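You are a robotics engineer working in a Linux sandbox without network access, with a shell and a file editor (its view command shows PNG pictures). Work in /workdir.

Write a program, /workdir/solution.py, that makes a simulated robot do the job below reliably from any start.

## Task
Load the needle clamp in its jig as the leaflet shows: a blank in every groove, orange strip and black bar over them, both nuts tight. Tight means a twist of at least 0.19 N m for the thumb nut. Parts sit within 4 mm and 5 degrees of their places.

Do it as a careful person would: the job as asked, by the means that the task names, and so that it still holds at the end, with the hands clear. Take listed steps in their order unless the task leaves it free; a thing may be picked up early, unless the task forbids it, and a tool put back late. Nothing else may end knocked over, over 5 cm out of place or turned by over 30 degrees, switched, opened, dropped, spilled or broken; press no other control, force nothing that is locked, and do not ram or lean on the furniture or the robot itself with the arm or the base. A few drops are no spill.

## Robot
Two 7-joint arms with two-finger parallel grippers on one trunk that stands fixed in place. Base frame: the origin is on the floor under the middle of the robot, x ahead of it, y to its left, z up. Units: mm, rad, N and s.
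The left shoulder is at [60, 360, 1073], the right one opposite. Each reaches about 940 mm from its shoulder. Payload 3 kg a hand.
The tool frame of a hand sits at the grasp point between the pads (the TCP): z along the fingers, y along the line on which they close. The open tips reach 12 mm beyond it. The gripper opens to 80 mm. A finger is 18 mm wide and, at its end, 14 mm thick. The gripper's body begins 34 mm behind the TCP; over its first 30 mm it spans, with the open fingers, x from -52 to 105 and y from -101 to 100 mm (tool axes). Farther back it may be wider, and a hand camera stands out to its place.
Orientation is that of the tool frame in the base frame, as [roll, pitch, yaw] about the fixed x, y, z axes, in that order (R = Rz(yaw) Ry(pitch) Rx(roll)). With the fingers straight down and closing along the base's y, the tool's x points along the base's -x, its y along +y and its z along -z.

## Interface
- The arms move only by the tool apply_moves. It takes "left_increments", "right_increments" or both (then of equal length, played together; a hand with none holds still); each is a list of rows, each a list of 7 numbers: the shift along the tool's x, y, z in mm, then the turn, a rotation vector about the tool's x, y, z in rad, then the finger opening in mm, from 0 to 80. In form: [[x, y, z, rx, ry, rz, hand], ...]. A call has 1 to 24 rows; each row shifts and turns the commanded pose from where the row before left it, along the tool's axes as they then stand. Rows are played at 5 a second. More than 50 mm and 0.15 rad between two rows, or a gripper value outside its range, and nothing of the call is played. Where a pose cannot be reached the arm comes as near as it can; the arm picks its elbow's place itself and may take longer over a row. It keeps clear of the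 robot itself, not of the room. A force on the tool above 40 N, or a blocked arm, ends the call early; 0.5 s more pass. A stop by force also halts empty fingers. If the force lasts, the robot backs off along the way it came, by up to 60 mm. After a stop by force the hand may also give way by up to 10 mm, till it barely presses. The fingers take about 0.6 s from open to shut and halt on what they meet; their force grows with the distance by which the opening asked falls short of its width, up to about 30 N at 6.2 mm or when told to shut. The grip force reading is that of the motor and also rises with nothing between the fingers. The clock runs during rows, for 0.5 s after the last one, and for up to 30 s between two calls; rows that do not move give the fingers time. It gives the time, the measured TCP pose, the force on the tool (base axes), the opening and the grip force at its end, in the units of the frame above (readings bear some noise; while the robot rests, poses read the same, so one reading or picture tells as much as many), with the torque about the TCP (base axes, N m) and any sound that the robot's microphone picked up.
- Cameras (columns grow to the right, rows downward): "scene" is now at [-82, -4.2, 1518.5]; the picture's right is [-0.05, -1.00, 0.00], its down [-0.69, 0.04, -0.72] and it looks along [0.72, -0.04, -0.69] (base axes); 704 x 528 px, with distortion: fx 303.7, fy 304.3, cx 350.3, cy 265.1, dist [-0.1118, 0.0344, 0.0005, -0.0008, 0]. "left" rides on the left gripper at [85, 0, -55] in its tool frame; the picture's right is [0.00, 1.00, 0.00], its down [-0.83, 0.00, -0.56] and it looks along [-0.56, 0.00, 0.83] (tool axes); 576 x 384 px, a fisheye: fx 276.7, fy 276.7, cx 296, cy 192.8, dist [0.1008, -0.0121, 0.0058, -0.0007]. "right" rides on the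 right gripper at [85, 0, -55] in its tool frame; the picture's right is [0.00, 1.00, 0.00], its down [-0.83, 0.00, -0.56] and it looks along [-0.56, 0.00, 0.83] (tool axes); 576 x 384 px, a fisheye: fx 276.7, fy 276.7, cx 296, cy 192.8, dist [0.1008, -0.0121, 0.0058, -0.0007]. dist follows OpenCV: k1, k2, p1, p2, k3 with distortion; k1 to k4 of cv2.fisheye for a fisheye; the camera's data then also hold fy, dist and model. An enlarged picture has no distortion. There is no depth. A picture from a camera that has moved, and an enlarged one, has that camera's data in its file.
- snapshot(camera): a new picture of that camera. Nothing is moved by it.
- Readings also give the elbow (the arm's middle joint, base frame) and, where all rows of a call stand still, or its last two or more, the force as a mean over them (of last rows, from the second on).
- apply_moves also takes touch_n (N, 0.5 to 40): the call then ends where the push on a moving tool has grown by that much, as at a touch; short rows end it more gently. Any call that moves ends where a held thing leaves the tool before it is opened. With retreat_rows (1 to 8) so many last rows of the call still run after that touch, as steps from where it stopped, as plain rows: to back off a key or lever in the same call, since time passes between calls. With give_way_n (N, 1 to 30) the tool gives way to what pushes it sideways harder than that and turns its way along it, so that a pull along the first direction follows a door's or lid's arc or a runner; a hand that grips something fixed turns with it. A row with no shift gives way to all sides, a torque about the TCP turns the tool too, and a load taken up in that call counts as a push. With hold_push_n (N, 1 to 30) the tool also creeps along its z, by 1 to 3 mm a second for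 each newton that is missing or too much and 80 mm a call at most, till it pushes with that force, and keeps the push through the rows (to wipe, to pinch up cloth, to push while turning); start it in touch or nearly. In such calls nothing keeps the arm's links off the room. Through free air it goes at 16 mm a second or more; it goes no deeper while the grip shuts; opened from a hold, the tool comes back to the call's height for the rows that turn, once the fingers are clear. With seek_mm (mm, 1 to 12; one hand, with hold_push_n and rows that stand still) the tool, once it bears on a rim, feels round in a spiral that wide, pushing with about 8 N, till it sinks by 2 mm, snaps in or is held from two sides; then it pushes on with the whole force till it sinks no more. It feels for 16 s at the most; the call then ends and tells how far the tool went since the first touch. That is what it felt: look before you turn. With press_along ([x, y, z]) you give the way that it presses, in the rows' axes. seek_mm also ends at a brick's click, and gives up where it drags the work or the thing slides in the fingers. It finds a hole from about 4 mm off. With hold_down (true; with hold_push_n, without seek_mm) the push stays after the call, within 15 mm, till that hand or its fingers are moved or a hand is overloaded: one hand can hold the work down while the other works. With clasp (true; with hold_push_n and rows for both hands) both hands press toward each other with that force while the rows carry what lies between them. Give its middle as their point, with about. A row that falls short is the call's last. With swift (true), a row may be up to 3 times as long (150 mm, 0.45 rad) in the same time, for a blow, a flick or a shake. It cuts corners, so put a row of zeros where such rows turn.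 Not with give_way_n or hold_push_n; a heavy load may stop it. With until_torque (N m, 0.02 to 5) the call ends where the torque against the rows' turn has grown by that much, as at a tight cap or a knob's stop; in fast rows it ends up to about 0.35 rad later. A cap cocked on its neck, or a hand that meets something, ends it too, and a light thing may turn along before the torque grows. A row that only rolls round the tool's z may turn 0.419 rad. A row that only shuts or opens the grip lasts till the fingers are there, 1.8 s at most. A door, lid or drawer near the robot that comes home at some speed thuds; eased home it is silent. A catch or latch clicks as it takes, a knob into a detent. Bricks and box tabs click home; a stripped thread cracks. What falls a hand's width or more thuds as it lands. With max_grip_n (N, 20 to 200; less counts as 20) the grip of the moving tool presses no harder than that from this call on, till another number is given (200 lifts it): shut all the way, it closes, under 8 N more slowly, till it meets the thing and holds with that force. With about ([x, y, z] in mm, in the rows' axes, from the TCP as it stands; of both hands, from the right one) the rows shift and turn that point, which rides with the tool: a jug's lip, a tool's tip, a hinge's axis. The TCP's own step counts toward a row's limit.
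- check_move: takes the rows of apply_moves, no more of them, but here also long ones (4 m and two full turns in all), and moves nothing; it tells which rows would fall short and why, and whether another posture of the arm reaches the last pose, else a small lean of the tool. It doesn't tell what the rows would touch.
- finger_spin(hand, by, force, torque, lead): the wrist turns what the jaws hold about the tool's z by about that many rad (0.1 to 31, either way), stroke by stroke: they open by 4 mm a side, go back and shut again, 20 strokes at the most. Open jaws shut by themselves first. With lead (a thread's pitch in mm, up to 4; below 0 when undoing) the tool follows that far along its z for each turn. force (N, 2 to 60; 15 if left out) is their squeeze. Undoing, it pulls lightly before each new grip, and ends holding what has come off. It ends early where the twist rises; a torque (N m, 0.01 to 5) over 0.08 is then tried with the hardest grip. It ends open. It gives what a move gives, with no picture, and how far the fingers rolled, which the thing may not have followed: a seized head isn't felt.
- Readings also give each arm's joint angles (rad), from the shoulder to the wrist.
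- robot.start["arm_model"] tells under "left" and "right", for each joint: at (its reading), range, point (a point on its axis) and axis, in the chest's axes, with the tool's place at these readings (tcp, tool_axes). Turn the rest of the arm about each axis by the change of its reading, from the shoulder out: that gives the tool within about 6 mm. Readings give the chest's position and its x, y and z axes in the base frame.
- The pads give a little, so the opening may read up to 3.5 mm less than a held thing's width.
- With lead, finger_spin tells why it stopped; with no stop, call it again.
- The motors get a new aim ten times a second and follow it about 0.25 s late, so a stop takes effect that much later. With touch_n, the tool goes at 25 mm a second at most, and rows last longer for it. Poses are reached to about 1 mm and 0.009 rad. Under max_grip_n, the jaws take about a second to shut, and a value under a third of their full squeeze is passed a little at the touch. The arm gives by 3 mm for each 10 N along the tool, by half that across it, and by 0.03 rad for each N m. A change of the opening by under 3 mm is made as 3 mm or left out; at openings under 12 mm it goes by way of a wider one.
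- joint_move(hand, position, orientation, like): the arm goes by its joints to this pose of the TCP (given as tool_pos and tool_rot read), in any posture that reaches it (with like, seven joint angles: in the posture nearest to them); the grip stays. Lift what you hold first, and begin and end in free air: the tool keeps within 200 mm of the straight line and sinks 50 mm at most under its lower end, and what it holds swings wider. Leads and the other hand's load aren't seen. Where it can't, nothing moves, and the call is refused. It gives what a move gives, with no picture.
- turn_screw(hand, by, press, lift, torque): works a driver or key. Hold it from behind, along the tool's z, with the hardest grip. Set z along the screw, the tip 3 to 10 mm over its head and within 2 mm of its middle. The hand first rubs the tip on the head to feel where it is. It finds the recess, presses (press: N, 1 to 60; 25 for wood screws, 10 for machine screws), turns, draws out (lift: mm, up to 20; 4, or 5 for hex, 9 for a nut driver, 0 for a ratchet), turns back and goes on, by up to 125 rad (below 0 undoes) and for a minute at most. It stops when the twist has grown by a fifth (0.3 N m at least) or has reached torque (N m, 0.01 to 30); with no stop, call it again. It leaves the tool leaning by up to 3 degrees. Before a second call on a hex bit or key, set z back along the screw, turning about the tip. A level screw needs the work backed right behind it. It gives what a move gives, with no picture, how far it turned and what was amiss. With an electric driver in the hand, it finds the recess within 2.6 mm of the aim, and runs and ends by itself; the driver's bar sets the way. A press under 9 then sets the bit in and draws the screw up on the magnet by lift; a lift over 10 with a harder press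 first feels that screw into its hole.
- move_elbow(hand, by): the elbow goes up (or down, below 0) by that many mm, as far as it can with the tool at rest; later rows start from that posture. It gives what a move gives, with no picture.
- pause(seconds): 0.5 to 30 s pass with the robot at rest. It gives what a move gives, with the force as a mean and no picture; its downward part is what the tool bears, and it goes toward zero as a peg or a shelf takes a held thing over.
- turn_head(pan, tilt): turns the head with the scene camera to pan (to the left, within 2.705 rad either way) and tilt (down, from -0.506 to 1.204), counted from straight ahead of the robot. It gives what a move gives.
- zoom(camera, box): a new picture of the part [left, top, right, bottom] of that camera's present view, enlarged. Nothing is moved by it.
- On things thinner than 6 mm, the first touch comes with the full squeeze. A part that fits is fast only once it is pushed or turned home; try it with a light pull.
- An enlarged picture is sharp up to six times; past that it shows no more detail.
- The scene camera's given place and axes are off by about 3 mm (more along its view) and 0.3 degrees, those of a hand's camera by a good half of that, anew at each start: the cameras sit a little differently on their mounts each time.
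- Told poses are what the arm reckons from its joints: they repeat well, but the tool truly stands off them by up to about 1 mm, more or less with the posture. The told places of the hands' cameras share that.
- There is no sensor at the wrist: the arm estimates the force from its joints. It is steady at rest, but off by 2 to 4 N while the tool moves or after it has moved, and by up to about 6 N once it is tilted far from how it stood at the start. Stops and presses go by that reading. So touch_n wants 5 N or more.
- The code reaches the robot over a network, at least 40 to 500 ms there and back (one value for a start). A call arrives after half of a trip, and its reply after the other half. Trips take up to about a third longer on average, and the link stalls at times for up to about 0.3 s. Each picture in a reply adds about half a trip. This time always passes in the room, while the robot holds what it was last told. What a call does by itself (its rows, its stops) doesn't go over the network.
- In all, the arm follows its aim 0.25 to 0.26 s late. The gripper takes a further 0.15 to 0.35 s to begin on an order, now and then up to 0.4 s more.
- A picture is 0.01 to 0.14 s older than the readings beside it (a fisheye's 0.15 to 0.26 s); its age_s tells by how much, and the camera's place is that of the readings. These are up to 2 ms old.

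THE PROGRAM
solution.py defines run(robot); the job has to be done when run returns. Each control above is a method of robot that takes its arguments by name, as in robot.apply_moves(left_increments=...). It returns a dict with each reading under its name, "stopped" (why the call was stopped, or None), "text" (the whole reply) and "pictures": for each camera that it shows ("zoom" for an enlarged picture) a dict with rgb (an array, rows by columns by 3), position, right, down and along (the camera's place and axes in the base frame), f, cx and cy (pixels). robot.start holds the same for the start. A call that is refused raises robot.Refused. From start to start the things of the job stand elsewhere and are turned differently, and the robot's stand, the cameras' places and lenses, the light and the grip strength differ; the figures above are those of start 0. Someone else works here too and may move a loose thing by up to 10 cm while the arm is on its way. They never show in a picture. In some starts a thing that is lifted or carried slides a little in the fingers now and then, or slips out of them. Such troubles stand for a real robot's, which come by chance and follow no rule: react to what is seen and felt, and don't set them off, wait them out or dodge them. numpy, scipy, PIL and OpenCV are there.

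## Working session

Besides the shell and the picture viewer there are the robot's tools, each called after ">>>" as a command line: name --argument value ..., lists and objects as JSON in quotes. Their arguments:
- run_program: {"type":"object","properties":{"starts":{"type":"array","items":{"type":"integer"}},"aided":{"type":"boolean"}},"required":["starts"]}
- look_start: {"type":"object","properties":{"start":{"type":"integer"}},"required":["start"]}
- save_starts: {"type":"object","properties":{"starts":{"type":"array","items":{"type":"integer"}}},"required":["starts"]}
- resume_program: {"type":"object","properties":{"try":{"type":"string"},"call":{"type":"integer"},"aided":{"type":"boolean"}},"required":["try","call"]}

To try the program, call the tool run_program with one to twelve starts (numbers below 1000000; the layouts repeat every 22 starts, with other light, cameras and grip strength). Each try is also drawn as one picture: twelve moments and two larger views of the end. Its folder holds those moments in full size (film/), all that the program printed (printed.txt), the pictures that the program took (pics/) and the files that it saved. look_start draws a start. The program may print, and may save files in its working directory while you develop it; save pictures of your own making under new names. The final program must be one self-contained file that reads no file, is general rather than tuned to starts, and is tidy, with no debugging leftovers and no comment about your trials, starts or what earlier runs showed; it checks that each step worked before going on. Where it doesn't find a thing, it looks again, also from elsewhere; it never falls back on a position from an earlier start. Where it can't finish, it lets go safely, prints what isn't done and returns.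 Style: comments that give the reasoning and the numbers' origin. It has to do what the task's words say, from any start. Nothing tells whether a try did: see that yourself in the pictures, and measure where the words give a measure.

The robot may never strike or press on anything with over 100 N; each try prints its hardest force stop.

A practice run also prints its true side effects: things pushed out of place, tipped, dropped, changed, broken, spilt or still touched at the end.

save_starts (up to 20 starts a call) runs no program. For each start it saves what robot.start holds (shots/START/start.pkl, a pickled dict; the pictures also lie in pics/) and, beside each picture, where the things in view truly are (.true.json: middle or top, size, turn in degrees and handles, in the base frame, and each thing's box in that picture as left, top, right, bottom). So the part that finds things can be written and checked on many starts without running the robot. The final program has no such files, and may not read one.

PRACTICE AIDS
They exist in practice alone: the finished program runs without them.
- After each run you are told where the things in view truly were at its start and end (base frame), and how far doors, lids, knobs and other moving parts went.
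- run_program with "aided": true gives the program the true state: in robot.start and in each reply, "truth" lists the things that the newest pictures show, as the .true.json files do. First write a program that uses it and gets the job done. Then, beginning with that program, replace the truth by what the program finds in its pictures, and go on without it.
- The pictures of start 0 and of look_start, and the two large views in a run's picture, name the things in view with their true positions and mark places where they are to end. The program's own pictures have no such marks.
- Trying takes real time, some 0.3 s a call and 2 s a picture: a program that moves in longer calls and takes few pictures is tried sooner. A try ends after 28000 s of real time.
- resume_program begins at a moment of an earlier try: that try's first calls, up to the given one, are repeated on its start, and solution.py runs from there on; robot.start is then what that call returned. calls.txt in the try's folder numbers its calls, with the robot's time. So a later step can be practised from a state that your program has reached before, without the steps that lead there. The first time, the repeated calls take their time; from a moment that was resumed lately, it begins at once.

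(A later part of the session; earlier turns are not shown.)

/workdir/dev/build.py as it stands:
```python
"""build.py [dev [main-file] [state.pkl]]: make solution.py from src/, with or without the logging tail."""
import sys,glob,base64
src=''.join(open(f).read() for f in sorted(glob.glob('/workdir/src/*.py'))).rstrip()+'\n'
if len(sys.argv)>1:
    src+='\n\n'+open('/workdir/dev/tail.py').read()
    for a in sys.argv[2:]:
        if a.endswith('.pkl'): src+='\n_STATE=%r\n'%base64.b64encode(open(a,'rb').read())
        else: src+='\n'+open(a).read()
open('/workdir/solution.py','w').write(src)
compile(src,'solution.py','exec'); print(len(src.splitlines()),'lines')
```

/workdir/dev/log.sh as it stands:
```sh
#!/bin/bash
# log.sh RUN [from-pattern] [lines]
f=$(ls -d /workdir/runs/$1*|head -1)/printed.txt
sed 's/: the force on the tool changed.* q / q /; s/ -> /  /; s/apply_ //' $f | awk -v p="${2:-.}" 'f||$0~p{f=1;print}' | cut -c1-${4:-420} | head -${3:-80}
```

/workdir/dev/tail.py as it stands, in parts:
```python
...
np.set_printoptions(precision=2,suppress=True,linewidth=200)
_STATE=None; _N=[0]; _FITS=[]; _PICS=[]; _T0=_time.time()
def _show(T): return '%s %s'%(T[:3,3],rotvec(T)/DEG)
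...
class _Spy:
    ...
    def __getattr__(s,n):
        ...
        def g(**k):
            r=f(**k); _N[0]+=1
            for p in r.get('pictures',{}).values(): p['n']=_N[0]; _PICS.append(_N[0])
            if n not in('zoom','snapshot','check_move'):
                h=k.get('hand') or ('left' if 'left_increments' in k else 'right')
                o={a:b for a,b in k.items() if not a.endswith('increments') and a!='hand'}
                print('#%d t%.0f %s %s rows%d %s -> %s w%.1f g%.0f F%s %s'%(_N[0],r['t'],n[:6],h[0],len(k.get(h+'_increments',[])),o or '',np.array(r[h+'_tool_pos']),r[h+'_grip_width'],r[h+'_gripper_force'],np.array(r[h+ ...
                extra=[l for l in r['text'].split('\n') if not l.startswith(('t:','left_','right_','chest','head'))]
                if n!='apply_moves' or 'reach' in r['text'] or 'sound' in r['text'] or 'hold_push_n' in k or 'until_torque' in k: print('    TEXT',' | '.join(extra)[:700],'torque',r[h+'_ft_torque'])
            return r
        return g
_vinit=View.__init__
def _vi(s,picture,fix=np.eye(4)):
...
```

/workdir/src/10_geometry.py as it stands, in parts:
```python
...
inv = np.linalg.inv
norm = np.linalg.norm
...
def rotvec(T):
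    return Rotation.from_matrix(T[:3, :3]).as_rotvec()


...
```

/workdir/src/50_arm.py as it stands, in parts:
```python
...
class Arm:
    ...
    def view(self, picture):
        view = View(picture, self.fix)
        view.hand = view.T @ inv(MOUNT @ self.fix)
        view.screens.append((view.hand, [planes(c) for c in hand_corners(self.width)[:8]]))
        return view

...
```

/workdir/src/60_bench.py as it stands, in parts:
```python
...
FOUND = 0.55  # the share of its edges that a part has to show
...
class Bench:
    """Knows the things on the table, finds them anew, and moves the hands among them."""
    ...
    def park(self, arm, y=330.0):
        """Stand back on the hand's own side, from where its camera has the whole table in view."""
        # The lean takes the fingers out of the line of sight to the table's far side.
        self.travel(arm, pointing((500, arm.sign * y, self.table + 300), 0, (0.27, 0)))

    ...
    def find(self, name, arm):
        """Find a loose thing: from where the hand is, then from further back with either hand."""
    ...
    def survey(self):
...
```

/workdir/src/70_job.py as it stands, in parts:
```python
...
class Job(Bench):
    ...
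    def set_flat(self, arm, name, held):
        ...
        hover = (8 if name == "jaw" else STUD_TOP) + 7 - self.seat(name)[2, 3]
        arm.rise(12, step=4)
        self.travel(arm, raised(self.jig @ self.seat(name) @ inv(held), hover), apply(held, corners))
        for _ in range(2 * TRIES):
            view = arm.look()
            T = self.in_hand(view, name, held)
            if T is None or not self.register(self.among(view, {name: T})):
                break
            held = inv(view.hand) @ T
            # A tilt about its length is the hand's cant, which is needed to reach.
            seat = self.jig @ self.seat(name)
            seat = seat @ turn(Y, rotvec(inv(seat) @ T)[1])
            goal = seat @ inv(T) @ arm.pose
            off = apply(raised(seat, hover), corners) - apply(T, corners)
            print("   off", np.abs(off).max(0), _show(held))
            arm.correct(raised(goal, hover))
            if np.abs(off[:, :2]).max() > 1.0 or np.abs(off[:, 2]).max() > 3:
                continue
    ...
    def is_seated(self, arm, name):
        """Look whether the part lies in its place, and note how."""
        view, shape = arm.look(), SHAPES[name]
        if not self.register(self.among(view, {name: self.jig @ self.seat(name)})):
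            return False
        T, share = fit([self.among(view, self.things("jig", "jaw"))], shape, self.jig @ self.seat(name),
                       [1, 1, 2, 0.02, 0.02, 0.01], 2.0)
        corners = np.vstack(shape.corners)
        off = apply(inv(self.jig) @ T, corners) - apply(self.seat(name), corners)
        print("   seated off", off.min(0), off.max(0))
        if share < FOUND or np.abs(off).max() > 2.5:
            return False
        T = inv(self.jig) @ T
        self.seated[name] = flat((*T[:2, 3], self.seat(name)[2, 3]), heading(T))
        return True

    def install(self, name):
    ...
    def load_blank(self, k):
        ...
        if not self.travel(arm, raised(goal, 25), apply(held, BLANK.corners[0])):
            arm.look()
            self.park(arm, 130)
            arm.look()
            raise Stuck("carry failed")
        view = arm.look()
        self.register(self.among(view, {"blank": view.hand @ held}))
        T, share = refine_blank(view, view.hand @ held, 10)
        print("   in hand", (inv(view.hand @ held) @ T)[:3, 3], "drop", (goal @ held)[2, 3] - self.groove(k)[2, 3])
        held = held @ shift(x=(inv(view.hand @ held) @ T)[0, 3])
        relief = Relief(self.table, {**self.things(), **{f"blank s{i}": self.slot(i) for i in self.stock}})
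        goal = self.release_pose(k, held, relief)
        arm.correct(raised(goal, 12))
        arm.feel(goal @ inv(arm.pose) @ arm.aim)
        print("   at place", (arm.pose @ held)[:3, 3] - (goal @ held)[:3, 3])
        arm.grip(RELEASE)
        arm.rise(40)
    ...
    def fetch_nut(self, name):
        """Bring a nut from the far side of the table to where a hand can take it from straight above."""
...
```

```bash
cd /workdir && nproc; python - <<'E'
t=open('dev/tail.py').read()
t=t.replace("_STATE=None;","""_LOG=open('log.txt','w'); _print=print
def print(*a,**k): _print(*a,file=_LOG,flush=True,**k)
def note(*a): print('!!',*a); _print(*a)
_STATE=None;""")
t=t.replace("            return r\n        return g\n_vinit","""                if r['stopped'] and 'changed by as much' not in r['stopped'] and 'twist at' not in r['stopped']: note('#%d'%_N[0],h,r['stopped'][:150])
                if 'reach' in r['text']: note('#%d'%_N[0],'reach')
                if 'sound' in r['text']: note('#%d'%_N[0],[l for l in r['text'].split('\\n') if 'sound' in l])
            if 'truth' in r: _TRUTH[0]=r['truth']
            return r
        return g
_TRUTH=[None]
def _truth():
    t=_TRUTH[0]
    if t: print('   TRUTH','; '.join('%s %s y%s t%s'%(x['name'][-6:],x['centre'],x['yaw'],x['tilt']) for x in (t['things'] if isinstance(t,dict) else t)))
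_vinit""")
open('dev/tail.py','w').write(t)
s=open('src/70_job.py').read()
s=s.replace("if share < FOUND or np.abs(off).max() > 2.5:","if share < FOUND or (np.abs(off) > (2.5, 2.5, 5)).any():")
s=s.replace('''        print("   in hand", (inv''','''        if abs((inv(view.hand @ held) @ T)[0, 3]) > 2.5 or share < 0.6: note("blank slid", k, view.n, (inv(view.hand @ held) @ T)[:3, 3], share)
        print("   in hand", (inv''')
s=s.replace('''            held = inv(view.hand) @ T
''','''            if norm((inv(view.hand @ held) @ T)[:3, 3]) > 2.5 or norm(rotvec(inv(view.hand @ held) @ T)) > 0.04: note(name, "slid", view.n, _show(inv(view.hand @ held) @ T))
            held = inv(view.hand) @ T
''')
open('src/70_job.py','w').write(s)
E
sed -i 's#/printed.txt#/log.txt#' dev/log.sh
cat > dev/m_scan.py <<'E'
_find=Bench.find
def _f(self,name,arm):
    note('find',name,'at call',_N[0]); _find(self,name,arm); note('  found',_show(self.loose[name]))
Bench.find=_f
def _main(robot):
    job = Job(robot)
    job.stock = list(range(10))
    try:
        job.survey()
        job.install("jaw")
        job.park(job.right)
        for k in range(10):
            job.load_blank(k)
        job.park(job.left)
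        job.install("strip")
        job.install("bar")
        for name in ("nut 0", "nut 1"):
            if name not in job.loose:
                job.find(name, job.right)
            if not job.fetch_nut(name): note(name,'not fetched')
    except Stuck as e:
        note('STUCK',e); _truth()
E
python dev/build.py dev dev/m_scan.py
```

```text
2
1395 lines
```

>>> run_program --starts '[7,8,9,10,11,22,23,24,25,26]' --aided true

```text
start 7: the program ran to its end; ended at 334 s after 212 calls; force stops 0; side effects: none; picture: runs/017_start7/film.png
truly, at the start (base frame, mm): grooved clamp jaw middle [649.0, -374.0, 761.0], turned -89.0 degrees; needle blank middle [667.0, 305.0, 762.0], turned -67.0 degrees; needle blank middle [675.0, 289.0, 762.0], turned -67.0 degrees; needle blank middle [683.0, 273.0, 762.0], turned -67.0 degrees; needle blank middle [688.0, 255.0, 762.0], turned -67.0 degrees; needle blank middle [696.0, 239.0, 762.0], turned -67.0 degrees; needle blank middle [704.0, 223.0, 762.0], turned -67.0 degrees; needle blank middle [709.0, 206.0, 762.0], turned -67.0 degrees; needle blank middle [717.0, 189.0, 762.0], turned -67.0 degrees; needle blank middle [725.0, 173.0, 762.0], turned -67.0 degrees; needle blank middle [730.0, 156.0, 762.0], turned -67.0 degrees; pressure strip middle [749.0, -347.0, 763.0], turned -96.0 degrees; clamp bar middle [809.0, -353.0, 765.0], turned -96.0 degrees; thumb nut middle [922.0, -210.0, 746.0], turned -94.0 degrees; thumb nut middle [916.0, -329.0, 746.0], turned -91.0 degrees; blank pallet middle [700.0, 231.0, 752.0], turned -67.0 degrees
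truly, at the end (base frame, mm): grooved clamp jaw middle [816.0, -50.0, 771.0], turned -90.0 degrees; needle blank middle [777.0, -131.0, 763.0], turned -90.0 degrees; needle blank middle [776.0, -113.0, 763.0], turned 90.0 degrees; needle blank middle [776.0, -95.0, 763.0], turned -90.0 degrees; needle blank middle [776.0, -77.0, 763.0], turned -90.0 degrees; needle blank middle [777.0, -59.0, 763.0], turned -90.0 degrees; needle blank middle [776.0, -41.0, 763.0], turned -90.0 degrees; needle blank middle [776.0, -23.0, 763.0], turned -90.0 degrees; needle blank middle [776.0, -5.0, 763.0], turned -90.0 degrees; needle blank middle [777.0, 13.0, 763.0], turned -90.0 degrees; needle blank middle [776.0, 31.0, 763.0], turned -90.0 degrees; pressure strip middle [807.0, -49.0, 768.0], turned -90.0 degrees; clamp bar middle [808.0, -50.0, 776.0], turned -90.0 degrees; thumb nut middle [638.0, -49.0, 746.0], turned -94.0 degrees; thumb nut middle [638.0, -115.0, 746.0], turned -91.0 degrees; strip rest middle [779.0, -350.0, 750.0], turned -96.0 degrees

start 8: the program ran to its end; ended at 150 s after 97 calls; force stops 0; side effects: none; picture: runs/017_start8/film.png
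truly, at the start (base frame, mm): grooved clamp jaw middle [635.0, -288.0, 761.0], turned -76.0 degrees; needle blank middle [678.0, 317.0, 762.0], turned -94.0 degrees; needle blank middle [677.0, 299.0, 762.0], turned -94.0 degrees; needle blank middle [677.0, 281.0, 762.0], turned -94.0 degrees; needle blank middle [674.0, 263.0, 762.0], turned -94.0 degrees; needle blank middle [674.0, 245.0, 762.0], turned -94.0 degrees; needle blank middle [674.0, 227.0, 762.0], turned -94.0 degrees; needle blank middle [671.0, 209.0, 762.0], turned -94.0 degrees; needle blank middle [670.0, 191.0, 762.0], turned -94.0 degrees; needle blank middle [670.0, 173.0, 762.0], turned -94.0 degrees; needle blank middle [667.0, 155.0, 762.0], turned -94.0 degrees; pressure strip middle [739.0, -352.0, 763.0], turned -89.0 degrees; clamp bar middle [799.0, -351.0, 765.0], turned -89.0 degrees; thumb nut middle [865.0, -262.0, 746.0], turned -75.0 degrees; thumb nut middle [880.0, -356.0, 746.0], turned -97.0 degrees; blank pallet middle [673.0, 236.0, 752.0], turned -94.0 degrees
truly, at the end (base frame, mm): grooved clamp jaw middle [816.0, -33.0, 775.0], turned -90.0 degrees; needle blank middle [678.0, 317.0, 762.0], turned -94.0 degrees; needle blank middle [677.0, 299.0, 762.0], turned -94.0 degrees; needle blank middle [677.0, 281.0, 762.0], turned -94.0 degrees; needle blank middle [674.0, 263.0, 762.0], turned -94.0 degrees; needle blank middle [674.0, 245.0, 762.0], turned -94.0 degrees; needle blank middle [674.0, 227.0, 762.0], turned -94.0 degrees; needle blank middle [671.0, 209.0, 762.0], turned -94.0 degrees; needle blank middle [670.0, 191.0, 762.0], turned -94.0 degrees; needle blank middle [670.0, 173.0, 762.0], turned -94.0 degrees; needle blank middle [667.0, 155.0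, 762.0], turned -94.0 degrees; pressure strip middle [739.0, -352.0, 763.0], turned -89.0 degrees; clamp bar middle [799.0, -351.0, 765.0], turned -89.0 degrees; thumb nut middle [865.0, -262.0, 746.0], turned -75.0 degrees; thumb nut middle [880.0, -356.0, 746.0], turned -97.0 degrees; blank pallet middle [673.0, 236.0, 752.0], turned -94.0 degrees
#28 right stopped in row 5 (right hand): the held thing left the tool; the commanded pose is now the measured one
find jaw at call 32
  found [ 638.65 -305.86  741.35] [ 0.    0.   16.78]
find jaw at call 74
STUCK the jaw is nowhere to be seen

start 9: the program ran to its end; ended at 434 s after 252 calls; force stops 0; side effects: none; picture: runs/017_start9/film.png
truly, at the start (base frame, mm): grooved clamp jaw middle [648.0, -401.0, 761.0], turned -91.0 degrees; needle blank middle [702.0, 313.0, 762.0], turned -98.0 degrees; needle blank middle [701.0, 295.0, 762.0], turned -98.0 degrees; needle blank middle [699.0, 277.0, 762.0], turned -98.0 degrees; needle blank middle [695.0, 259.0, 762.0], turned -98.0 degrees; needle blank middle [694.0, 241.0, 762.0], turned -98.0 degrees; needle blank middle [692.0, 223.0, 762.0], turned -98.0 degrees; needle blank middle [688.0, 206.0, 762.0], turned -98.0 degrees; needle blank middle [687.0, 188.0, 762.0], turned -98.0 degrees; needle blank middle [685.0, 170.0, 762.0], turned -98.0 degrees; needle blank middle [681.0, 152.0, 762.0], turned -98.0 degrees; pressure strip middle [744.0, -357.0, 763.0], turned -91.0 degrees; clamp bar middle [804.0, -358.0, 765.0], turned -91.0 degrees; thumb nut middle [884.0, -275.0, 746.0], turned -62.0 degrees; thumb nut middle [943.0, -336.0, 746.0], turned -98.0 degrees; blank pallet middle [693.0, 232.0, 752.0], turned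 -98.0 degrees
truly, at the end (base frame, mm): grooved clamp jaw middle [816.0, -50.0, 771.0], turned -90.0 degrees; needle blank middle [776.0, -131.0, 763.0], turned -90.0 degrees; needle blank middle [775.0, -113.0, 763.0], turned -90.0 degrees; needle blank middle [777.0, -95.0, 763.0], turned -90.0 degrees; needle blank middle [777.0, -77.0, 763.0], turned -90.0 degrees; needle blank middle [778.0, -59.0, 763.0], turned -90.0 degrees; needle blank middle [775.0, -41.0, 763.0], turned -90.0 degrees; needle blank middle [777.0, -23.0, 763.0], turned -90.0 degrees; needle blank middle [777.0, -5.0, 763.0], turned 90.0 degrees; needle blank middle [777.0, 13.0, 763.0], turned 90.0 degrees; needle blank middle [776.0, 31.0, 763.0], turned -90.0 degrees; pressure strip middle [808.0, -49.0, 768.0], turned -90.0 degrees; clamp bar middle [807.0, -50.0, 776.0], turned -90.0 degrees; thumb nut middle [636.0, -50.0, 746.0], turned -62.0 degrees; thumb nut middle [636.0, -116.0, 746.0], turned -99.0 degrees; strip rest middle [774.0, -357.0, 750.0], turned -91.0 degrees
#183 right stopped in row 6 (right hand): the held thing left the tool; the commanded pose is now the measured one
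bar slid 184 [ 1.05 -0.1  -3.39] [-6.85  0.58 -0.17]
bar slid 186 [  0.56  16.23 -10.24] [-9.77  0.5   0.74]
bar slid 188 [ 0.04 10.84 -9.2 ] [-9.78  0.15  0.62]
bar slid 190 [-0.43 -3.16 -7.81] [-8.99 -0.31  0.26]
bar slid 192 [-0.05 -6.05 -8.03] [-7.92 -0.16  0.77]
bar slid 194 [-0.48 -6.15 -7.01] [-10.33  -0.22   0.54]
bar slid 196 [ -0.01 -12.48  -6.98] [-8.5   0.    0.66]
bar slid 198 [ 0.15 -7.36 -7.13] [-10.99  -0.05   0.48]
find bar at call 203
  found [ 800.92 -282.03  762.52] [ 0.    0.   -7.33]
find bar at call 211
  found [ 803.42 -280.56  762.52] [ 0.    0.   -0.48]
bar slid 221 [-0.17  0.13 -3.24] [ 5.96 -0.04 -0.07]

start 10: the program ran to its end; ended at 382 s after 212 calls; force stops 1, the hardest at 40 N; side effects: none; picture: runs/017_start10/film.png
truly, at the start (base frame, mm): grooved clamp jaw middle [635.0, -396.0, 761.0], turned -106.0 degrees; needle blank middle [811.0, 368.0, 762.0], turned -112.0 degrees; needle blank middle [805.0, 351.0, 762.0], turned -112.0 degrees; needle blank middle [799.0, 334.0, 762.0], turned -112.0 degrees; needle blank middle [790.0, 318.0, 762.0], turned -112.0 degrees; needle blank middle [784.0, 301.0, 762.0], turned -112.0 degrees; needle blank middle [778.0, 284.0, 762.0], turned -112.0 degrees; needle blank middle [770.0, 268.0, 762.0], turned -112.0 degrees; needle blank middle [764.0, 251.0, 762.0], turned -112.0 degrees; needle blank middle [758.0, 234.0, 762.0], turned -112.0 degrees; needle blank middle [749.0, 218.0, 762.0], turned -112.0 degrees; pressure strip middle [742.0, -381.0, 763.0], turned -90.0 degrees; clamp bar middle [802.0, -381.0, 765.0], turned -90.0 degrees; thumb nut middle [870.0, -276.0, 746.0], turned -95.0 degrees; thumb nut middle [881.0, -348.0, 746.0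], turned -75.0 degrees; strip rest middle [772.0, -381.0, 750.0], turned -90.0 degrees
truly, at the end (base frame, mm): grooved clamp jaw middle [816.0, -50.0, 771.0], turned -90.0 degrees; needle blank middle [776.0, -131.0, 763.0], turned -90.0 degrees; needle blank middle [776.0, -113.0, 763.0], turned -90.0 degrees; needle blank middle [777.0, -95.0, 763.0], turned -90.0 degrees; needle blank middle [777.0, -77.0, 763.0], turned -90.0 degrees; needle blank middle [776.0, -60.0, 763.0], turned -90.0 degrees; needle blank middle [777.0, -41.0, 763.0], turned -90.0 degrees; needle blank middle [775.0, -23.0, 763.0], turned -90.0 degrees; needle blank middle [777.0, -5.0, 763.0], turned -90.0 degrees; needle blank middle [776.0, 13.0, 763.0], turned -90.0 degrees; needle blank middle [776.0, 31.0, 763.0], turned -90.0 degrees; pressure strip middle [808.0, -50.0, 768.0], turned -90.0 degrees; clamp bar middle [807.0, -50.0, 776.0], turned -90.0 degrees; thumb nut middle [637.0, -49.0, 746.0], turned -96.0 degrees; thumb nut middle [637.0, -114.0, 746.0], turned -75.0 degrees; strip rest middle [772.0, -381.0, 750.0], turned -90.0 degrees
#205 right stopped in row 8 (right hand): the force on the tool passed its limit at 40 N (the readings are from after the stop); the commanded pose is now the me

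start 11: the program ran to its end; ended at 350 s after 212 calls; force stops 0; side effects: none; picture: runs/017_start11/film.png
truly, at the start (base frame, mm): grooved clamp jaw middle [616.0, -376.0, 761.0], turned -85.0 degrees; needle blank middle [767.0, 324.0, 762.0], turned -98.0 degrees; needle blank middle [765.0, 306.0, 762.0], turned -98.0 degrees; needle blank middle [764.0, 288.0, 762.0], turned -98.0 degrees; needle blank middle [760.0, 270.0, 762.0], turned -98.0 degrees; needle blank middle [758.0, 252.0, 762.0], turned -98.0 degrees; needle blank middle [757.0, 234.0, 762.0], turned -98.0 degrees; needle blank middle [752.0, 217.0, 762.0], turned -98.0 degrees; needle blank middle [751.0, 199.0, 762.0], turned -98.0 degrees; needle blank middle [750.0, 181.0, 762.0], turned -98.0 degrees; needle blank middle [745.0, 163.0, 762.0], turned -98.0 degrees; pressure strip middle [733.0, -400.0, 763.0], turned -75.0 degrees; clamp bar middle [791.0, -384.0, 765.0], turned -75.0 degrees; thumb nut middle [902.0, -191.0, 746.0], turned -116.0 degrees; thumb nut middle [876.0, -321.0, 746.0], turned -79.0 degrees; strip rest middle [762.0, -392.0, 750.0], turned -75.0 degrees
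truly, at the end (base frame, mm): grooved clamp jaw middle [816.0, -50.0, 771.0], turned -90.0 degrees; needle blank middle [777.0, -132.0, 763.0], turned -90.0 degrees; needle blank middle [776.0, -113.0, 763.0], turned -90.0 degrees; needle blank middle [778.0, -95.0, 763.0], turned -90.0 degrees; needle blank middle [777.0, -78.0, 763.0], turned -90.0 degrees; needle blank middle [777.0, -60.0, 763.0], turned 90.0 degrees; needle blank middle [776.0, -41.0, 763.0], turned -90.0 degrees; needle blank middle [776.0, -23.0, 763.0], turned -90.0 degrees; needle blank middle [775.0, -5.0, 763.0], turned -91.0 degrees; needle blank middle [776.0, 13.0, 763.0], turned -90.0 degrees; needle blank middle [776.0, 31.0, 763.0], turned -90.0 degrees; pressure strip middle [807.0, -50.0, 768.0], turned -90.0 degrees; clamp bar middle [808.0, -50.0, 776.0], turned -90.0 degrees; thumb nut middle [637.0, -51.0, 746.0], turned -116.0 degrees; thumb nut middle [638.0, 81.0, 746.0], turned -78.0 degrees; blank pallet middle [757.0, 243.0, 752.0], turned -98.0 degrees

start 22: the program ran to its end; ended at 368 s after 227 calls; force stops 1, the hardest at 40 N; side effects: none; picture: runs/017_start22/film.png
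truly, at the start (base frame, mm): grooved clamp jaw middle [639.0, -316.0, 761.0], turned -78.0 degrees; needle blank middle [709.0, 307.0, 762.0], turned -90.0 degrees; needle blank middle [710.0, 289.0, 762.0], turned -90.0 degrees; needle blank middle [711.0, 271.0, 762.0], turned -90.0 degrees; needle blank middle [708.0, 253.0, 762.0], turned -90.0 degrees; needle blank middle [709.0, 235.0, 762.0], turned -90.0 degrees; needle blank middle [710.0, 217.0, 762.0], turned -90.0 degrees; needle blank middle [708.0, 199.0, 762.0], turned -90.0 degrees; needle blank middle [709.0, 181.0, 762.0], turned -90.0 degrees; needle blank middle [710.0, 163.0, 762.0], turned -90.0 degrees; needle blank middle [708.0, 145.0, 762.0], turned -90.0 degrees; pressure strip middle [748.0, -381.0, 763.0], turned -95.0 degrees; clamp bar middle [807.0, -386.0, 765.0], turned -95.0 degrees; thumb nut middle [877.0, -288.0, 746.0], turned -110.0 degrees; thumb nut middle [899.0, -339.0, 746.0], turned -83.0 degrees; blank pallet middle [709.0, 226.0, 752.0], turned -90.0 degrees
truly, at the end (base frame, mm): grooved clamp jaw middle [816.0, -50.0, 771.0], turned -90.0 degrees; needle blank middle [778.0, -131.0, 763.0], turned -90.0 degrees; needle blank middle [777.0, -113.0, 763.0], turned -90.0 degrees; needle blank middle [777.0, -95.0, 763.0], turned 90.0 degrees; needle blank middle [778.0, -77.0, 763.0], turned -90.0 degrees; needle blank middle [777.0, -59.0, 763.0], turned -90.0 degrees; needle blank middle [778.0, -41.0, 763.0], turned -90.0 degrees; needle blank middle [777.0, -23.0, 763.0], turned -90.0 degrees; needle blank middle [776.0, -5.0, 763.0], turned -90.0 degrees; needle blank middle [777.0, 13.0, 763.0], turned -90.0 degrees; needle blank middle [777.0, 31.0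, 763.0], turned -90.0 degrees; pressure strip middle [807.0, -50.0, 768.0], turned -90.0 degrees; clamp bar middle [807.0, -50.0, 776.0], turned -90.0 degrees; thumb nut middle [637.0, -49.0, 746.0], turned -109.0 degrees; thumb nut middle [637.0, -114.0, 746.0], turned -83.0 degrees; strip rest middle [778.0, -384.0, 750.0], turned -95.0 degrees
#28 right stopped in row 4 (right hand): the held thing left the tool; the commanded pose is now the measured one
find jaw at call 32
  found [ 636.97 -317.72  738.76] [ 0.    0.   11.51]
jaw slid 42 [ 0.02 -0.63 -3.63] [-0.54 -0.39  0.02]
#220 right stopped in row 9 (right hand): the force on the tool passed its limit at 40 N (the readings are from after the stop); the commanded pose is now the me

start 23: the program ran to its end; ended at 387 s after 212 calls; force stops 1, the hardest at 40 N; side effects: none; picture: runs/017_start23/film.png
truly, at the start (base frame, mm): grooved clamp jaw middle [623.0, -386.0, 761.0], turned -93.0 degrees; needle blank middle [672.0, 339.0, 762.0], turned -64.0 degrees; needle blank middle [681.0, 323.0, 762.0], turned -64.0 degrees; needle blank middle [690.0, 307.0, 762.0], turned -64.0 degrees; needle blank middle [696.0, 290.0, 762.0], turned -64.0 degrees; needle blank middle [705.0, 275.0, 762.0], turned -64.0 degrees; needle blank middle [714.0, 259.0, 762.0], turned -64.0 degrees; needle blank middle [720.0, 242.0, 762.0], turned -64.0 degrees; needle blank middle [729.0, 226.0, 762.0], turned -64.0 degrees; needle blank middle [738.0, 211.0, 762.0], turned -64.0 degrees; needle blank middle [744.0, 194.0, 762.0], turned -64.0 degrees; pressure strip middle [718.0, -319.0, 763.0], turned -85.0 degrees; clamp bar middle [778.0, -314.0, 765.0], turned -85.0 degrees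; thumb nut middle [851.0, -274.0, 746.0], turned -97.0 degrees; thumb nut middle [907.0, -269.0, 746.0], turned -80.0 degrees; blank pallet middle [709.0, 267.0, 752.0], turned -64.0 degrees
truly, at the end (base frame, mm): grooved clamp jaw middle [816.0, -50.0, 771.0], turned -90.0 degrees; needle blank middle [776.0, -132.0, 763.0], turned -90.0 degrees; needle blank middle [776.0, -114.0, 763.0], turned -90.0 degrees; needle blank middle [777.0, -95.0, 763.0], turned -90.0 degrees; needle blank middle [776.0, -78.0, 763.0], turned -90.0 degrees; needle blank middle [775.0, -59.0, 763.0], turned -90.0 degrees; needle blank middle [777.0, -41.0, 763.0], turned -90.0 degrees; needle blank middle [776.0, -23.0, 763.0], turned 90.0 degrees; needle blank middle [777.0, -5.0, 763.0], turned 90.0 degrees; needle blank middle [776.0, 13.0, 763.0], turned 90.0 degrees; needle blank middle [777.0, 31.0, 763.0], turned -90.0 degrees; pressure strip middle [808.0, -50.0, 768.0], turned -90.0 degrees; clamp bar middle [807.0, -50.0, 776.0], turned -90.0 degrees; thumb nut middle [637.0, -49.0, 746.0], turned -97.0 degrees; thumb nut middle [637.0, -114.0, 746.0], turned -79.0 degrees; strip rest middle [748.0, -317.0, 750.0], turned -85.0 degrees
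#194 right stopped in row 9 (right hand): the force on the tool passed its limit at 40 N (the readings are from after the stop); the commanded pose is now the me

start 24: the program ran to its end; ended at 338 s after 203 calls; force stops 0; side effects: none; picture: runs/017_start24/film.png
truly, at the start (base frame, mm): grooved clamp jaw middle [613.0, -396.0, 761.0], turned -79.0 degrees; needle blank middle [799.0, 318.0, 762.0], turned -88.0 degrees; needle blank middle [800.0, 300.0, 762.0], turned -88.0 degrees; needle blank middle [802.0, 282.0, 762.0], turned -88.0 degrees; needle blank middle [801.0, 264.0, 762.0], turned -88.0 degrees; needle blank middle [802.0, 246.0, 762.0], turned -88.0 degrees; needle blank middle [804.0, 228.0, 762.0], turned -88.0 degrees; needle blank middle [803.0, 210.0, 762.0], turned -88.0 degrees; needle blank middle [805.0, 192.0, 762.0], turned -88.0 degrees; needle blank middle [806.0, 174.0, 762.0], turned -88.0 degrees; needle blank middle [805.0, 156.0, 762.0], turned -88.0 degrees; pressure strip middle [734.0, -316.0, 763.0], turned -94.0 degrees; clamp bar middle [794.0, -320.0, 765.0], turned -94.0 degrees; thumb nut middle [904.0, -159.0, 746.0], turned -104.0 degrees; thumb nut middle [902.0, -345.0, 746.0], turned -92.0 degrees; blank pallet middle [803.0, 237.0, 752.0], turned -88.0 degrees
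truly, at the end (base frame, mm): grooved clamp jaw middle [816.0, -49.0, 771.0], turned -90.0 degrees; needle blank middle [777.0, -131.0, 763.0], turned -90.0 degrees; needle blank middle [776.0, -112.0, 763.0], turned -90.0 degrees; needle blank middle [778.0, -95.0, 763.0], turned -90.0 degrees; needle blank middle [777.0, -77.0, 763.0], turned -90.0 degrees; needle blank middle [777.0, -59.0, 763.0], turned -90.0 degrees; needle blank middle [777.0, -41.0, 763.0], turned -90.0 degrees; needle blank middle [777.0, -23.0, 763.0], turned -90.0 degrees; needle blank middle [776.0, -5.0, 763.0], turned -90.0 degrees; needle blank middle [777.0, 13.0, 763.0], turned -90.0 degrees; needle blank middle [776.0, 31.0, 763.0], turned -90.0 degrees; pressure strip middle [808.0, -49.0, 768.0], turned -90.0 degrees; clamp bar middle [808.0, -49.0, 776.0], turned -90.0 degrees; thumb nut middle [904.0, -159.0, 746.0], turned -104.0 degrees; thumb nut middle [637.0, -50.0, 746.0], turned -92.0 degrees; strip rest middle [764.0, -318.0, 750.0], turned -94.0 degrees
find strip at call 160
  found [ 735.01 -315.2   757.48] [ 0.    0.   -3.69]
nut 1 not fetched

start 25: the program ran to its end; ended at 323 s after 203 calls; force stops 0; side effects: none; picture: runs/017_start25/film.png
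truly, at the start (base frame, mm): grooved clamp jaw middle [599.0, -357.0, 761.0], turned -82.0 degrees; needle blank middle [632.0, 301.0, 762.0], turned -58.0 degrees; needle blank middle [643.0, 286.0, 762.0], turned -58.0 degrees; needle blank middle [653.0, 271.0, 762.0], turned -58.0 degrees; needle blank middle [661.0, 255.0, 762.0], turned -58.0 degrees; needle blank middle [672.0, 240.0, 762.0], turned -58.0 degrees; needle blank middle [682.0, 226.0, 762.0], turned -58.0 degrees; needle blank middle [690.0, 209.0, 762.0], turned -58.0 degrees; needle blank middle [700.0, 195.0, 762.0], turned -58.0 degrees; needle blank middle [711.0, 180.0, 762.0], turned -58.0 degrees; needle blank middle [719.0, 164.0, 762.0], turned -58.0 degrees; pressure strip middle [723.0, -358.0, 763.0], turned -92.0 degrees; clamp bar middle [783.0, -360.0, 765.0], turned -92.0 degrees; thumb nut middle [845.0, -298.0, 746.0], turned -90.0 degrees; thumb nut middle [892.0, -275.0, 746.0], turned -82.0 degrees; blank pallet middle [676.0, 233.0, 752.0], turned -58.0 degrees
truly, at the end (base frame, mm): grooved clamp jaw middle [816.0, -50.0, 771.0], turned -90.0 degrees; needle blank middle [776.0, -131.0, 763.0], turned -91.0 degrees; needle blank middle [776.0, -113.0, 763.0], turned -91.0 degrees; needle blank middle [776.0, -95.0, 763.0], turned -91.0 degrees; needle blank middle [776.0, -77.0, 763.0], turned -91.0 degrees; needle blank middle [777.0, -59.0, 763.0], turned -90.0 degrees; needle blank middle [775.0, -41.0, 763.0], turned -90.0 degrees; needle blank middle [776.0, -23.0, 763.0], turned -90.0 degrees; needle blank middle [776.0, -6.0, 763.0], turned -90.0 degrees; needle blank middle [777.0, 13.0, 763.0], turned 90.0 degrees; needle blank middle [777.0, 31.0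, 763.0], turned -90.0 degrees; pressure strip middle [808.0, -50.0, 768.0], turned -90.0 degrees; clamp bar middle [807.0, -50.0, 776.0], turned -90.0 degrees; thumb nut middle [895.0, -381.0, 746.0], turned -94.0 degrees; thumb nut middle [637.0, -49.0, 746.0], turned -82.0 degrees; blank pallet middle [677.0, 233.0, 752.0], turned -58.0 degrees
find nut 0 at call 190
  found [ 895.27 -381.34  741.13] [ 0.  0. -0.]
nut 0 not fetched

start 26: the program ran to its end; ended at 330 s after 212 calls; force stops 1, the hardest at 40 N; side effects: none; picture: runs/017_start26/film.png
truly, at the start (base frame, mm): grooved clamp jaw middle [632.0, -376.0, 761.0], turned -102.0 degrees; needle blank middle [753.0, 361.0, 762.0], turned -98.0 degrees; needle blank middle [751.0, 343.0, 762.0], turned -98.0 degrees; needle blank middle [750.0, 325.0, 762.0], turned -98.0 degrees; needle blank middle [745.0, 307.0, 762.0], turned -98.0 degrees; needle blank middle [743.0, 289.0, 762.0], turned -98.0 degrees; needle blank middle [742.0, 271.0, 762.0], turned -98.0 degrees; needle blank middle [737.0, 254.0, 762.0], turned -98.0 degrees; needle blank middle [736.0, 236.0, 762.0], turned -98.0 degrees; needle blank middle [734.0, 218.0, 762.0], turned -98.0 degrees; needle blank middle [730.0, 200.0, 762.0], turned -98.0 degrees; pressure strip middle [737.0, -356.0, 763.0], turned -86.0 degrees; clamp bar middle [797.0, -352.0, 765.0], turned -86.0 degrees; thumb nut middle [929.0, -276.0, 746.0], turned -104.0 degrees; thumb nut middle [879.0, -311.0, 746.0], turned -79.0 degrees; blank pallet middle [742.0, 280.0, 752.0], turned -98.0 degrees
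truly, at the end (base frame, mm): grooved clamp jaw middle [816.0, -50.0, 771.0], turned -90.0 degrees; needle blank middle [776.0, -131.0, 763.0], turned -90.0 degrees; needle blank middle [777.0, -113.0, 763.0], turned -90.0 degrees; needle blank middle [776.0, -95.0, 763.0], turned -90.0 degrees; needle blank middle [777.0, -77.0, 763.0], turned -90.0 degrees; needle blank middle [775.0, -59.0, 763.0], turned -90.0 degrees; needle blank middle [776.0, -41.0, 763.0], turned -90.0 degrees; needle blank middle [776.0, -23.0, 763.0], turned -90.0 degrees; needle blank middle [775.0, -5.0, 763.0], turned -96.0 degrees; needle blank middle [776.0, 13.0, 763.0], turned -90.0 degrees; needle blank middle [776.0, 31.0, 763.0], turned -90.0 degrees; pressure strip middle [807.0, -49.0, 768.0], turned -90.0 degrees; clamp bar middle [808.0, -49.0, 776.0], turned -90.0 degrees; thumb nut middle [637.0, -115.0, 746.0], turned -104.0 degrees; thumb nut middle [638.0, -49.0, 746.0], turned -79.0 degrees; strip rest middle [767.0, -354.0, 750.0], turned -86.0 degrees
#196 right stopped in row 1 (right hand): the force on the tool passed its limit at 40 N (the readings are from after the stop); the commanded pose is now the me
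```

```bash
cd /workdir && dev/log.sh 017_start8 '^#26' 14 170; dev/log.sh 017_start8 '^#4[0-9]' 60 150 | grep -v "fit shape" | sed 's/ q \[.*//'; dev/log.sh 017_start26 '^#193' 7 200
```

```text
#26 t46 r rows1   [ 635.1 -288.   755.9] w52.0 g26 F[ 1.3 -0.5  1.2]  q [-0.   0.7  0.1  1.9  0.6  0.7  0.8]
#27 t48 r rows5   [ 635.  -288.1  767.6] w52.0 g26 F[-0.5  0.1 -5.6]  q [-0.   0.7  0.1  2.   0.6  0.7  0.8]
#28 t50 r rows13   [ 676.4 -233.8  818.5] w0.0 g11 F[0.9 0.1 1.1] stopped in row 5 (right hand): the held thing left the tool; the commanded pose is now the measured one 
!! #28 right stopped in row 5 (right hand): the held thing left the tool; the commanded pose is now the measured one
   fit JAW [29] [ 676.29 -233.29  803.12] [-1.23 -0.04 10.26] q0.10 moved [ 0.23  0.35 -0.46]
   fit JAW [29] [ 679.15 -248.12  797.13] [ 4.67 -0.34 10.51] q0.09 moved [ 0.3  -0.77 -0.43]
#30 t52 r rows1   [ 676.3 -234.   818.4] w62.9 g0 F[ 1.2 -0.5  0.8]  q [0.  0.6 0.1 1.8 0.6 0.8 1. ]
#31 t53 r rows3   [ 675.8 -233.7  888.7] w62.9 g0 F[-1.9 -0.7 -0.4]  q [0.1 0.5 0.1 1.9 0.6 0.9 1.1]
   fit JIG [32] [816.22 -49.01 751.35] [0.16 0.25 0.04] q0.91 moved [ 0.4  -0.18 -1.05]
   fit JAW [32] [816.97 -50.95 751.85] [0.61 1.17 0.46] q0.13 moved [ 0.74 -1.94  0.51]
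   seated off [-0.15 -2.35 -0.89] [ 2.2  -1.74  1.91]
!! find jaw at call 32
   fit JAW [34] [ 688.43 -305.6   741.35] [  -0.01   -0.04 -162.89] q0.12 moved [0.04 0.2  0.  ]
   fit JAW [34] [ 638.65 -305.86  741.35] [ 0.32  0.13 16.78] q0.75 moved [ 0.29 -0.07 -0.  ]
#40 t67 r rows5   [ 638.3 -306.7  768.2] w52.0 g25 F[ 0.5 -1.7 -4. ] 
#41 t71 r rows13   [816.4 -49.2 782. ] w52.0 g26 F[ 0.6 -0.3 -5. ] 
   fit JAW [42] [816.18 -49.36 766.22] [0.05 0.11 0.08] q0.92 moved [ 0.04 -0.32  0.26]
   fit JIG [42] [816.89 -49.49 751.04] [ 0.02 -0.05 -0.04] q0.87 moved [0.17 0.02 0.38]
   off [0.98 0.19 0.26] [-8.32  0.04 14.45] [112.24 111.74  26.77]
#43 t72 r rows2   [817.  -48.7 781.8] w52.0 g26 F[ 0.8 -0.3 -5.4] 
#44 t74 r rows7 {'touch_n': 9}  [817.3 -49.  770.2] w52.0 g26 F[ 0.9  1.3 -3.9] stopped in row 7 (right hand)
#45 t75 r rows2   [816.9 -49.6 781.9] w52.0 g26 F[ 0.3  0.4 -7.3] 
   fit JAW [46] [816.47 -49.24 766.32] [ 1.85 -0.36 -0.31] q0.90 moved [ 0.11  0.3  -0.16]
   fit JIG [46] [816.75 -49.2  751.37] [ 0.03 -0.02 -0.03] q0.87 moved [ 0.36 -0.21  0.33]
   off [0.89 1.37 4.03] [-8.13  0.15 14.73] [112.95 112.59  25.05]
#47 t77 r rows2   [817.3 -48.4 781. ] w52.0 g26 F[ 0.7 -0.6 -6.2] 
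   fit JAW [48] [817.05 -48.73 765.53] [ 0.3  -0.29  0.17] q0.92 moved [-0.03  0.05  0.05]
   fit JIG [48] [816.7  -49.41 751.04] [ 0.08 -0.02 -0.02] q0.87 moved [-0.05 -0.2  -0.33]
   off [0.77 0.77 0.98] [-8.06  0.12 14.7 ] [113.   112.63  25.  ]
#49 t79 r rows2   [817.  -49.1 782. ] w52.0 g26 F[ 0.1 -0.4 -6.6] 
#50 t81 r rows7 {'touch_n': 9}  [817.4 -49.4 770.3] w52.0 g26 F[ 0.5 -1.1 -1.7] stopped in row 7 (right hand)
#51 t82 r rows2   [817.5 -49.8 781.6] w52.0 g26 F[-0.9 -1.8 -5.7] 
   fit JAW [52] [817.22 -49.6  765.43] [ 2.08 -0.35 -0.4 ] q0.90 moved [-0.01  0.37 -0.03]
   fit JIG [52] [816.54 -49.5  750.62] [ 0.05  0.04 -0.03] q0.89 moved [-0.16 -0.09 -0.42]
   off [1.47 1.59 4.63] [-7.74  0.11 14.89] [113.99 113.73  23.55]
#53 t83 r rows2   [816.8 -49.  781.1] w52.0 g26 F[ 0.5 -1.8 -5.3] 
   fit JAW [54] [816.36 -49.67 765.8 ] [ 0.4  -0.31  0.06] q0.89 moved [-0.02  0.01  0.01]
   fit JIG [54] [816.29 -50.09 751.33] [ 0.12 -0.03 -0.07] q0.89 moved [ 0.24 -0.09  0.72]
   off [0.34 0.48 1.15] [-7.73  0.09 14.88] [113.95 113.73  23.55]
#55 t85 r rows2   [816.6 -48.7 782. ] w52.0 g26 F[ 1.  -2.4 -5.8] 
#56 t87 r rows7 {'touch_n': 9}  [817.4 -49.2 770.3] w51.8 g25 F[-0.4 -2.6 -1.9] stopped in row 6 (right hand)
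#57 t88 r rows2   [816.5 -49.7 780.8] w52.0 g26 F[ 1.1 -2.6 -3.7] 
   fit JAW [58] [816.18 -49.4  765.09] [ 1.91 -0.21 -0.36] q0.90 moved [-0.    0.43 -0.13]
   fit JIG [58] [816.69 -49.36 750.98] [ 0.08 -0.01 -0.05] q0.88 moved [-0.1  -0.27 -0.35]
   off [1.16 1.37 4.88] [-7.39  0.09 15.17] [115.11 114.95  21.89]
#59 t90 r rows2   [817.1 -48.2 782.9] w52.0 g26 F[ 0.2 -0.4 -3.8] 
   fit JAW [60] [816.83 -48.83 766.81] [-0.18 -0.16  0.1 ] q0.89 moved [-0.01  0.01  0.03]
   fit JIG [60] [816.56 -49.46 750.85] [ 0.06  0.01 -0.06] q0.89 moved [-0.13 -0.1  -0.13]
   off [0.62 0.79 1.48] [-7.37  0.08 15.15] [115.1  114.94  21.88]
#61 t91 r rows2   [816.6 -49.3 781.7] w52.0 g26 F[-0.2 -0.8 -4.5] 
#62 t93 r rows7 {'touch_n': 9}  [817.7 -49.8 771.3] w52.0 g26 F[-2.  -0.4 -3. ] stopped in row 6 (right hand)
#63 t94 r rows2   [816.7 -49.1 782.1] w52.0 g26 F[-0.4 -2.3 -3. ] 
   fit JAW [64] [816.46 -49.44 766.09] [ 1.5  -0.24  0.11] q0.92 moved [ 0.03  0.27 -0.06]
   fit JIG [64] [816.64 -49.26 751.26] [ 0.07  0.04 -0.03] q0.88 moved [0.08 0.21 0.41]
   off [0.47 1.27 3.29] [-7.14  0.11 15.3 ] [115.84 115.68  20.55]
#65 t96 r rows2   [816.4 -48.9 782.1] w52.0 g26 F[ 0.4 -2.6 -2.6] 
   fit JAW [66] [816.24 -49.62 766.09] [ 0.36 -0.2  -0.41] q0.92 moved [ 0.    0.01 -0.  ]
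   fit JIG [66] [816.71 -49.39 750.85] [ 0.09  0.03 -0.04] q0.88 moved [ 0.08 -0.13 -0.4 ]
   off [1.28 0.5  0.83] [-7.14  0.11 15.3 ] [115.84 115.68  20.53]
#67 t98 r rows2   [817.3 -48.6 781.7] w52.0 g26 F[ 1.1 -1.7 -2.8] 
   fit JAW [68] [817.14 -49.47 765.77] [-0.07 -0.33  0.13] q0.93 moved [-0.02  0.01  0.02]
   fit JIG [68] [816.74 -49.55 750.82] [ 0.09  0.06 -0.01] q0.89 moved [ 0.03 -0.16 -0.03]
   off [0.72 0.21 0.41] [-7.13  0.08 15.29] [115.84 115.7   20.55]
#69 t99 r rows2   [817.4 -48.6 781.8] w52.0 g26 F[ 1.1 -1.8 -2.8] 
#70 t101 r rows7 {'touch_n': 9}  [817.5 -48.3 771.6] w52.0 g26 F[ 0.7  0.5 -4.5] stopped in row 6 (right hand)
#71 t102 r rows2   [816.9 -49.1 782. ] w52.0 g26 F[ 0.   1.8 -4.1] 
#72 t104 r rows1   [817.1 -48.8 781.9] w63.0 g0 F[-0.1 -0.5  0.5] 
#73 t105 r rows3   [817.4 -47.9 851.7] w63.0 g0 F[-1.5  1.3  1.2] 
   fit JIG [74] [816.4  -49.46 750.75] [ 0.33 -0.29 -0.06] q0.85 moved [-0.34 -0.91 -0.08]
   fit JAW [74] [816.02 -49.3  753.86] [ 2.24 -0.3   0.04] q0.76 moved [-0.36  0.18  3.11]
   seated off [-0.58 -1.27 -1.05] [-0.15  0.29  7.27]
!! find jaw at call 74
   fit JAW [76] [867.28 -55.11 740.75] [  0.03  -0.06 179.94] q0.20 moved [-0.78  0.36 -0.  ]
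   fit JAW [76] [816.62 -53.67 740.75] [-0.07  0.02 -1.22] q0.42 moved [ 0.38 -0.17  0.  ]
#193 t301 r rows2   [ 875.8 -311.5  774.6] w38.8 g0 F[-2.4  1.1  1.6]  q [-0.2  1.2  0.3  1.2 -0.8  0.3 -2.6]
#194 t304 r rows10 {'touch_n': 7.0}  [ 876.4 -311.2  755.3] w38.6 g0 F[-4.9 -0.4  6. ]  q [-0.2  1.2  0.3  1.2 -0.8  0.3 -2.6]
   table by touch -0.2332551926299402
#195 t304 r rows2   [ 876.5 -311.2  755.3] w38.6 g0 F[-5.  -0.2  6.2]  q [-0.2  1.2  0.3  1.2 -0.8  0.3 -2.6]
#196 t306 r rows1   [ 876.9 -311.2  755.3] w24.8 g23 F[-2.8 -0.1  1.1] stopped in row 1 (right hand): the force on the tool passed its limit at 40 N (the readings are from after the stop); the command
!! #196 right stopped in row 1 (right hand): the force on the tool passed its limit at 40 N (the readings are from after the stop); the commanded pose is now the me
#197 t309 r rows15   [635.  -49.1 762.8] w24.8 g23 F[-1.3 -2.3 -0.3]  q [ 0.5  0.8 -0.1  1.9 -1.4  0.2 -1.3]
```

View /workdir/runs/017_start8/film.png

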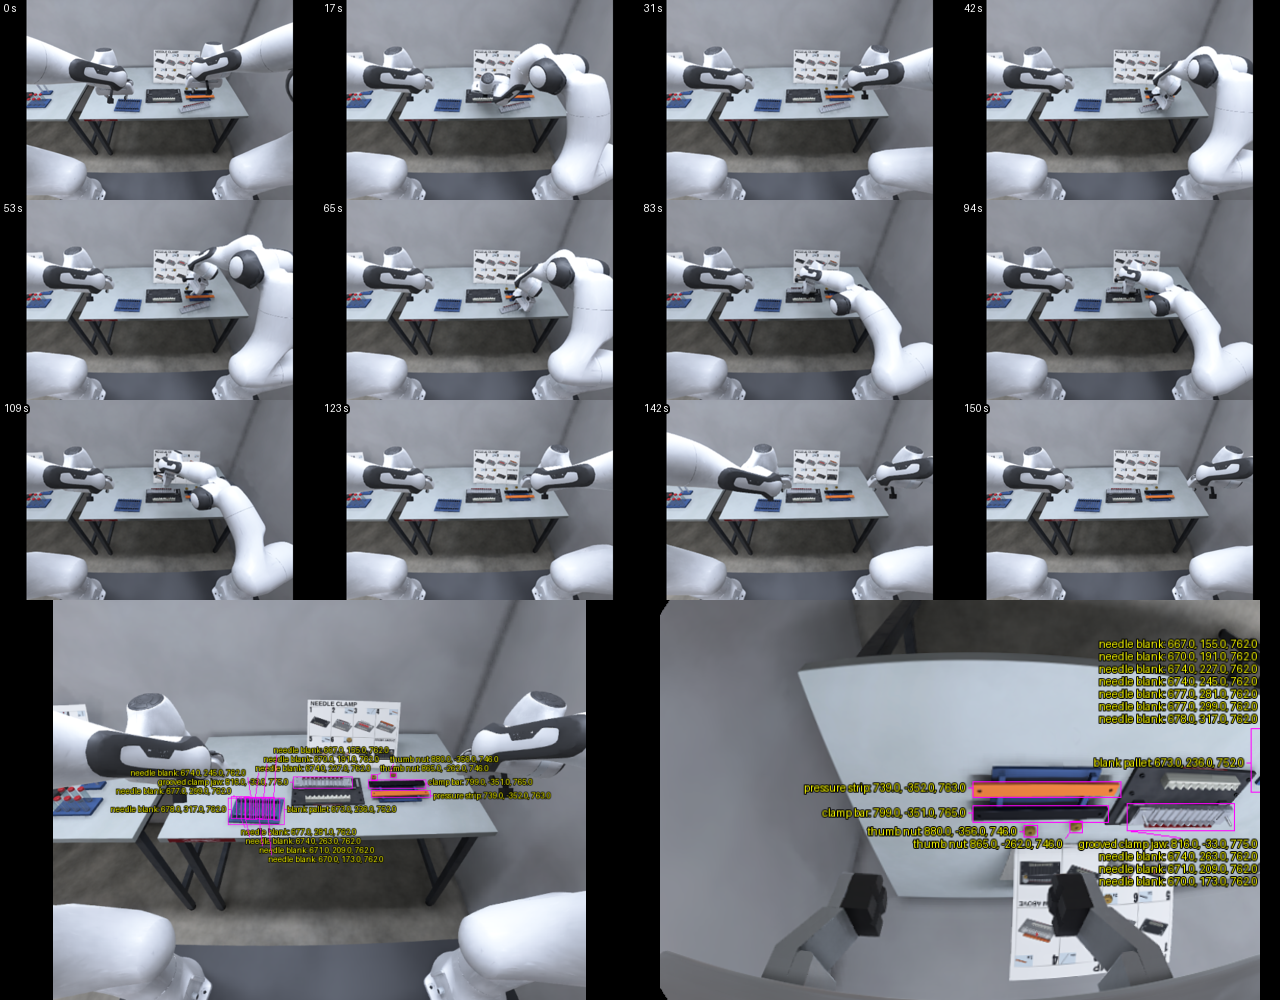

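```bash
cd /workdir && cat > dev/m_tq.py <<'E'
def _main(robot):
    def yaw():
        r=robot.snapshot(camera='left'); t=r['truth']; t=t['things'] if isinstance(t,dict) else t
        note('  nut',[{k:v for k,v in x.items() if k not in('name','size','box')} for x in t if 'nut' in x['name'] and x['centre'][1]>0])
    yaw()
    r=robot.pause(seconds=0.5); z=r['left_tool_pos'][2]
    robot.apply_moves(left_increments=[[0,0,z-797.5,0,0,0,39],[0,0,0,0,0,0,39]])
    for tq in (0.3,0.3,0.4,0.5,0.7,1.0):
        r=robot.finger_spin(hand='left',by=3,lead=1.0,torque=tq)
        note(tq,r['t'],r['left_tool_pos'],[l for l in r['text'].split('\n') if not l.startswith(('t:','left_','right_','chest','head'))]); yaw()
E
python dev/build.py dev dev/m_tq.py
```

```text
1383 lines
```

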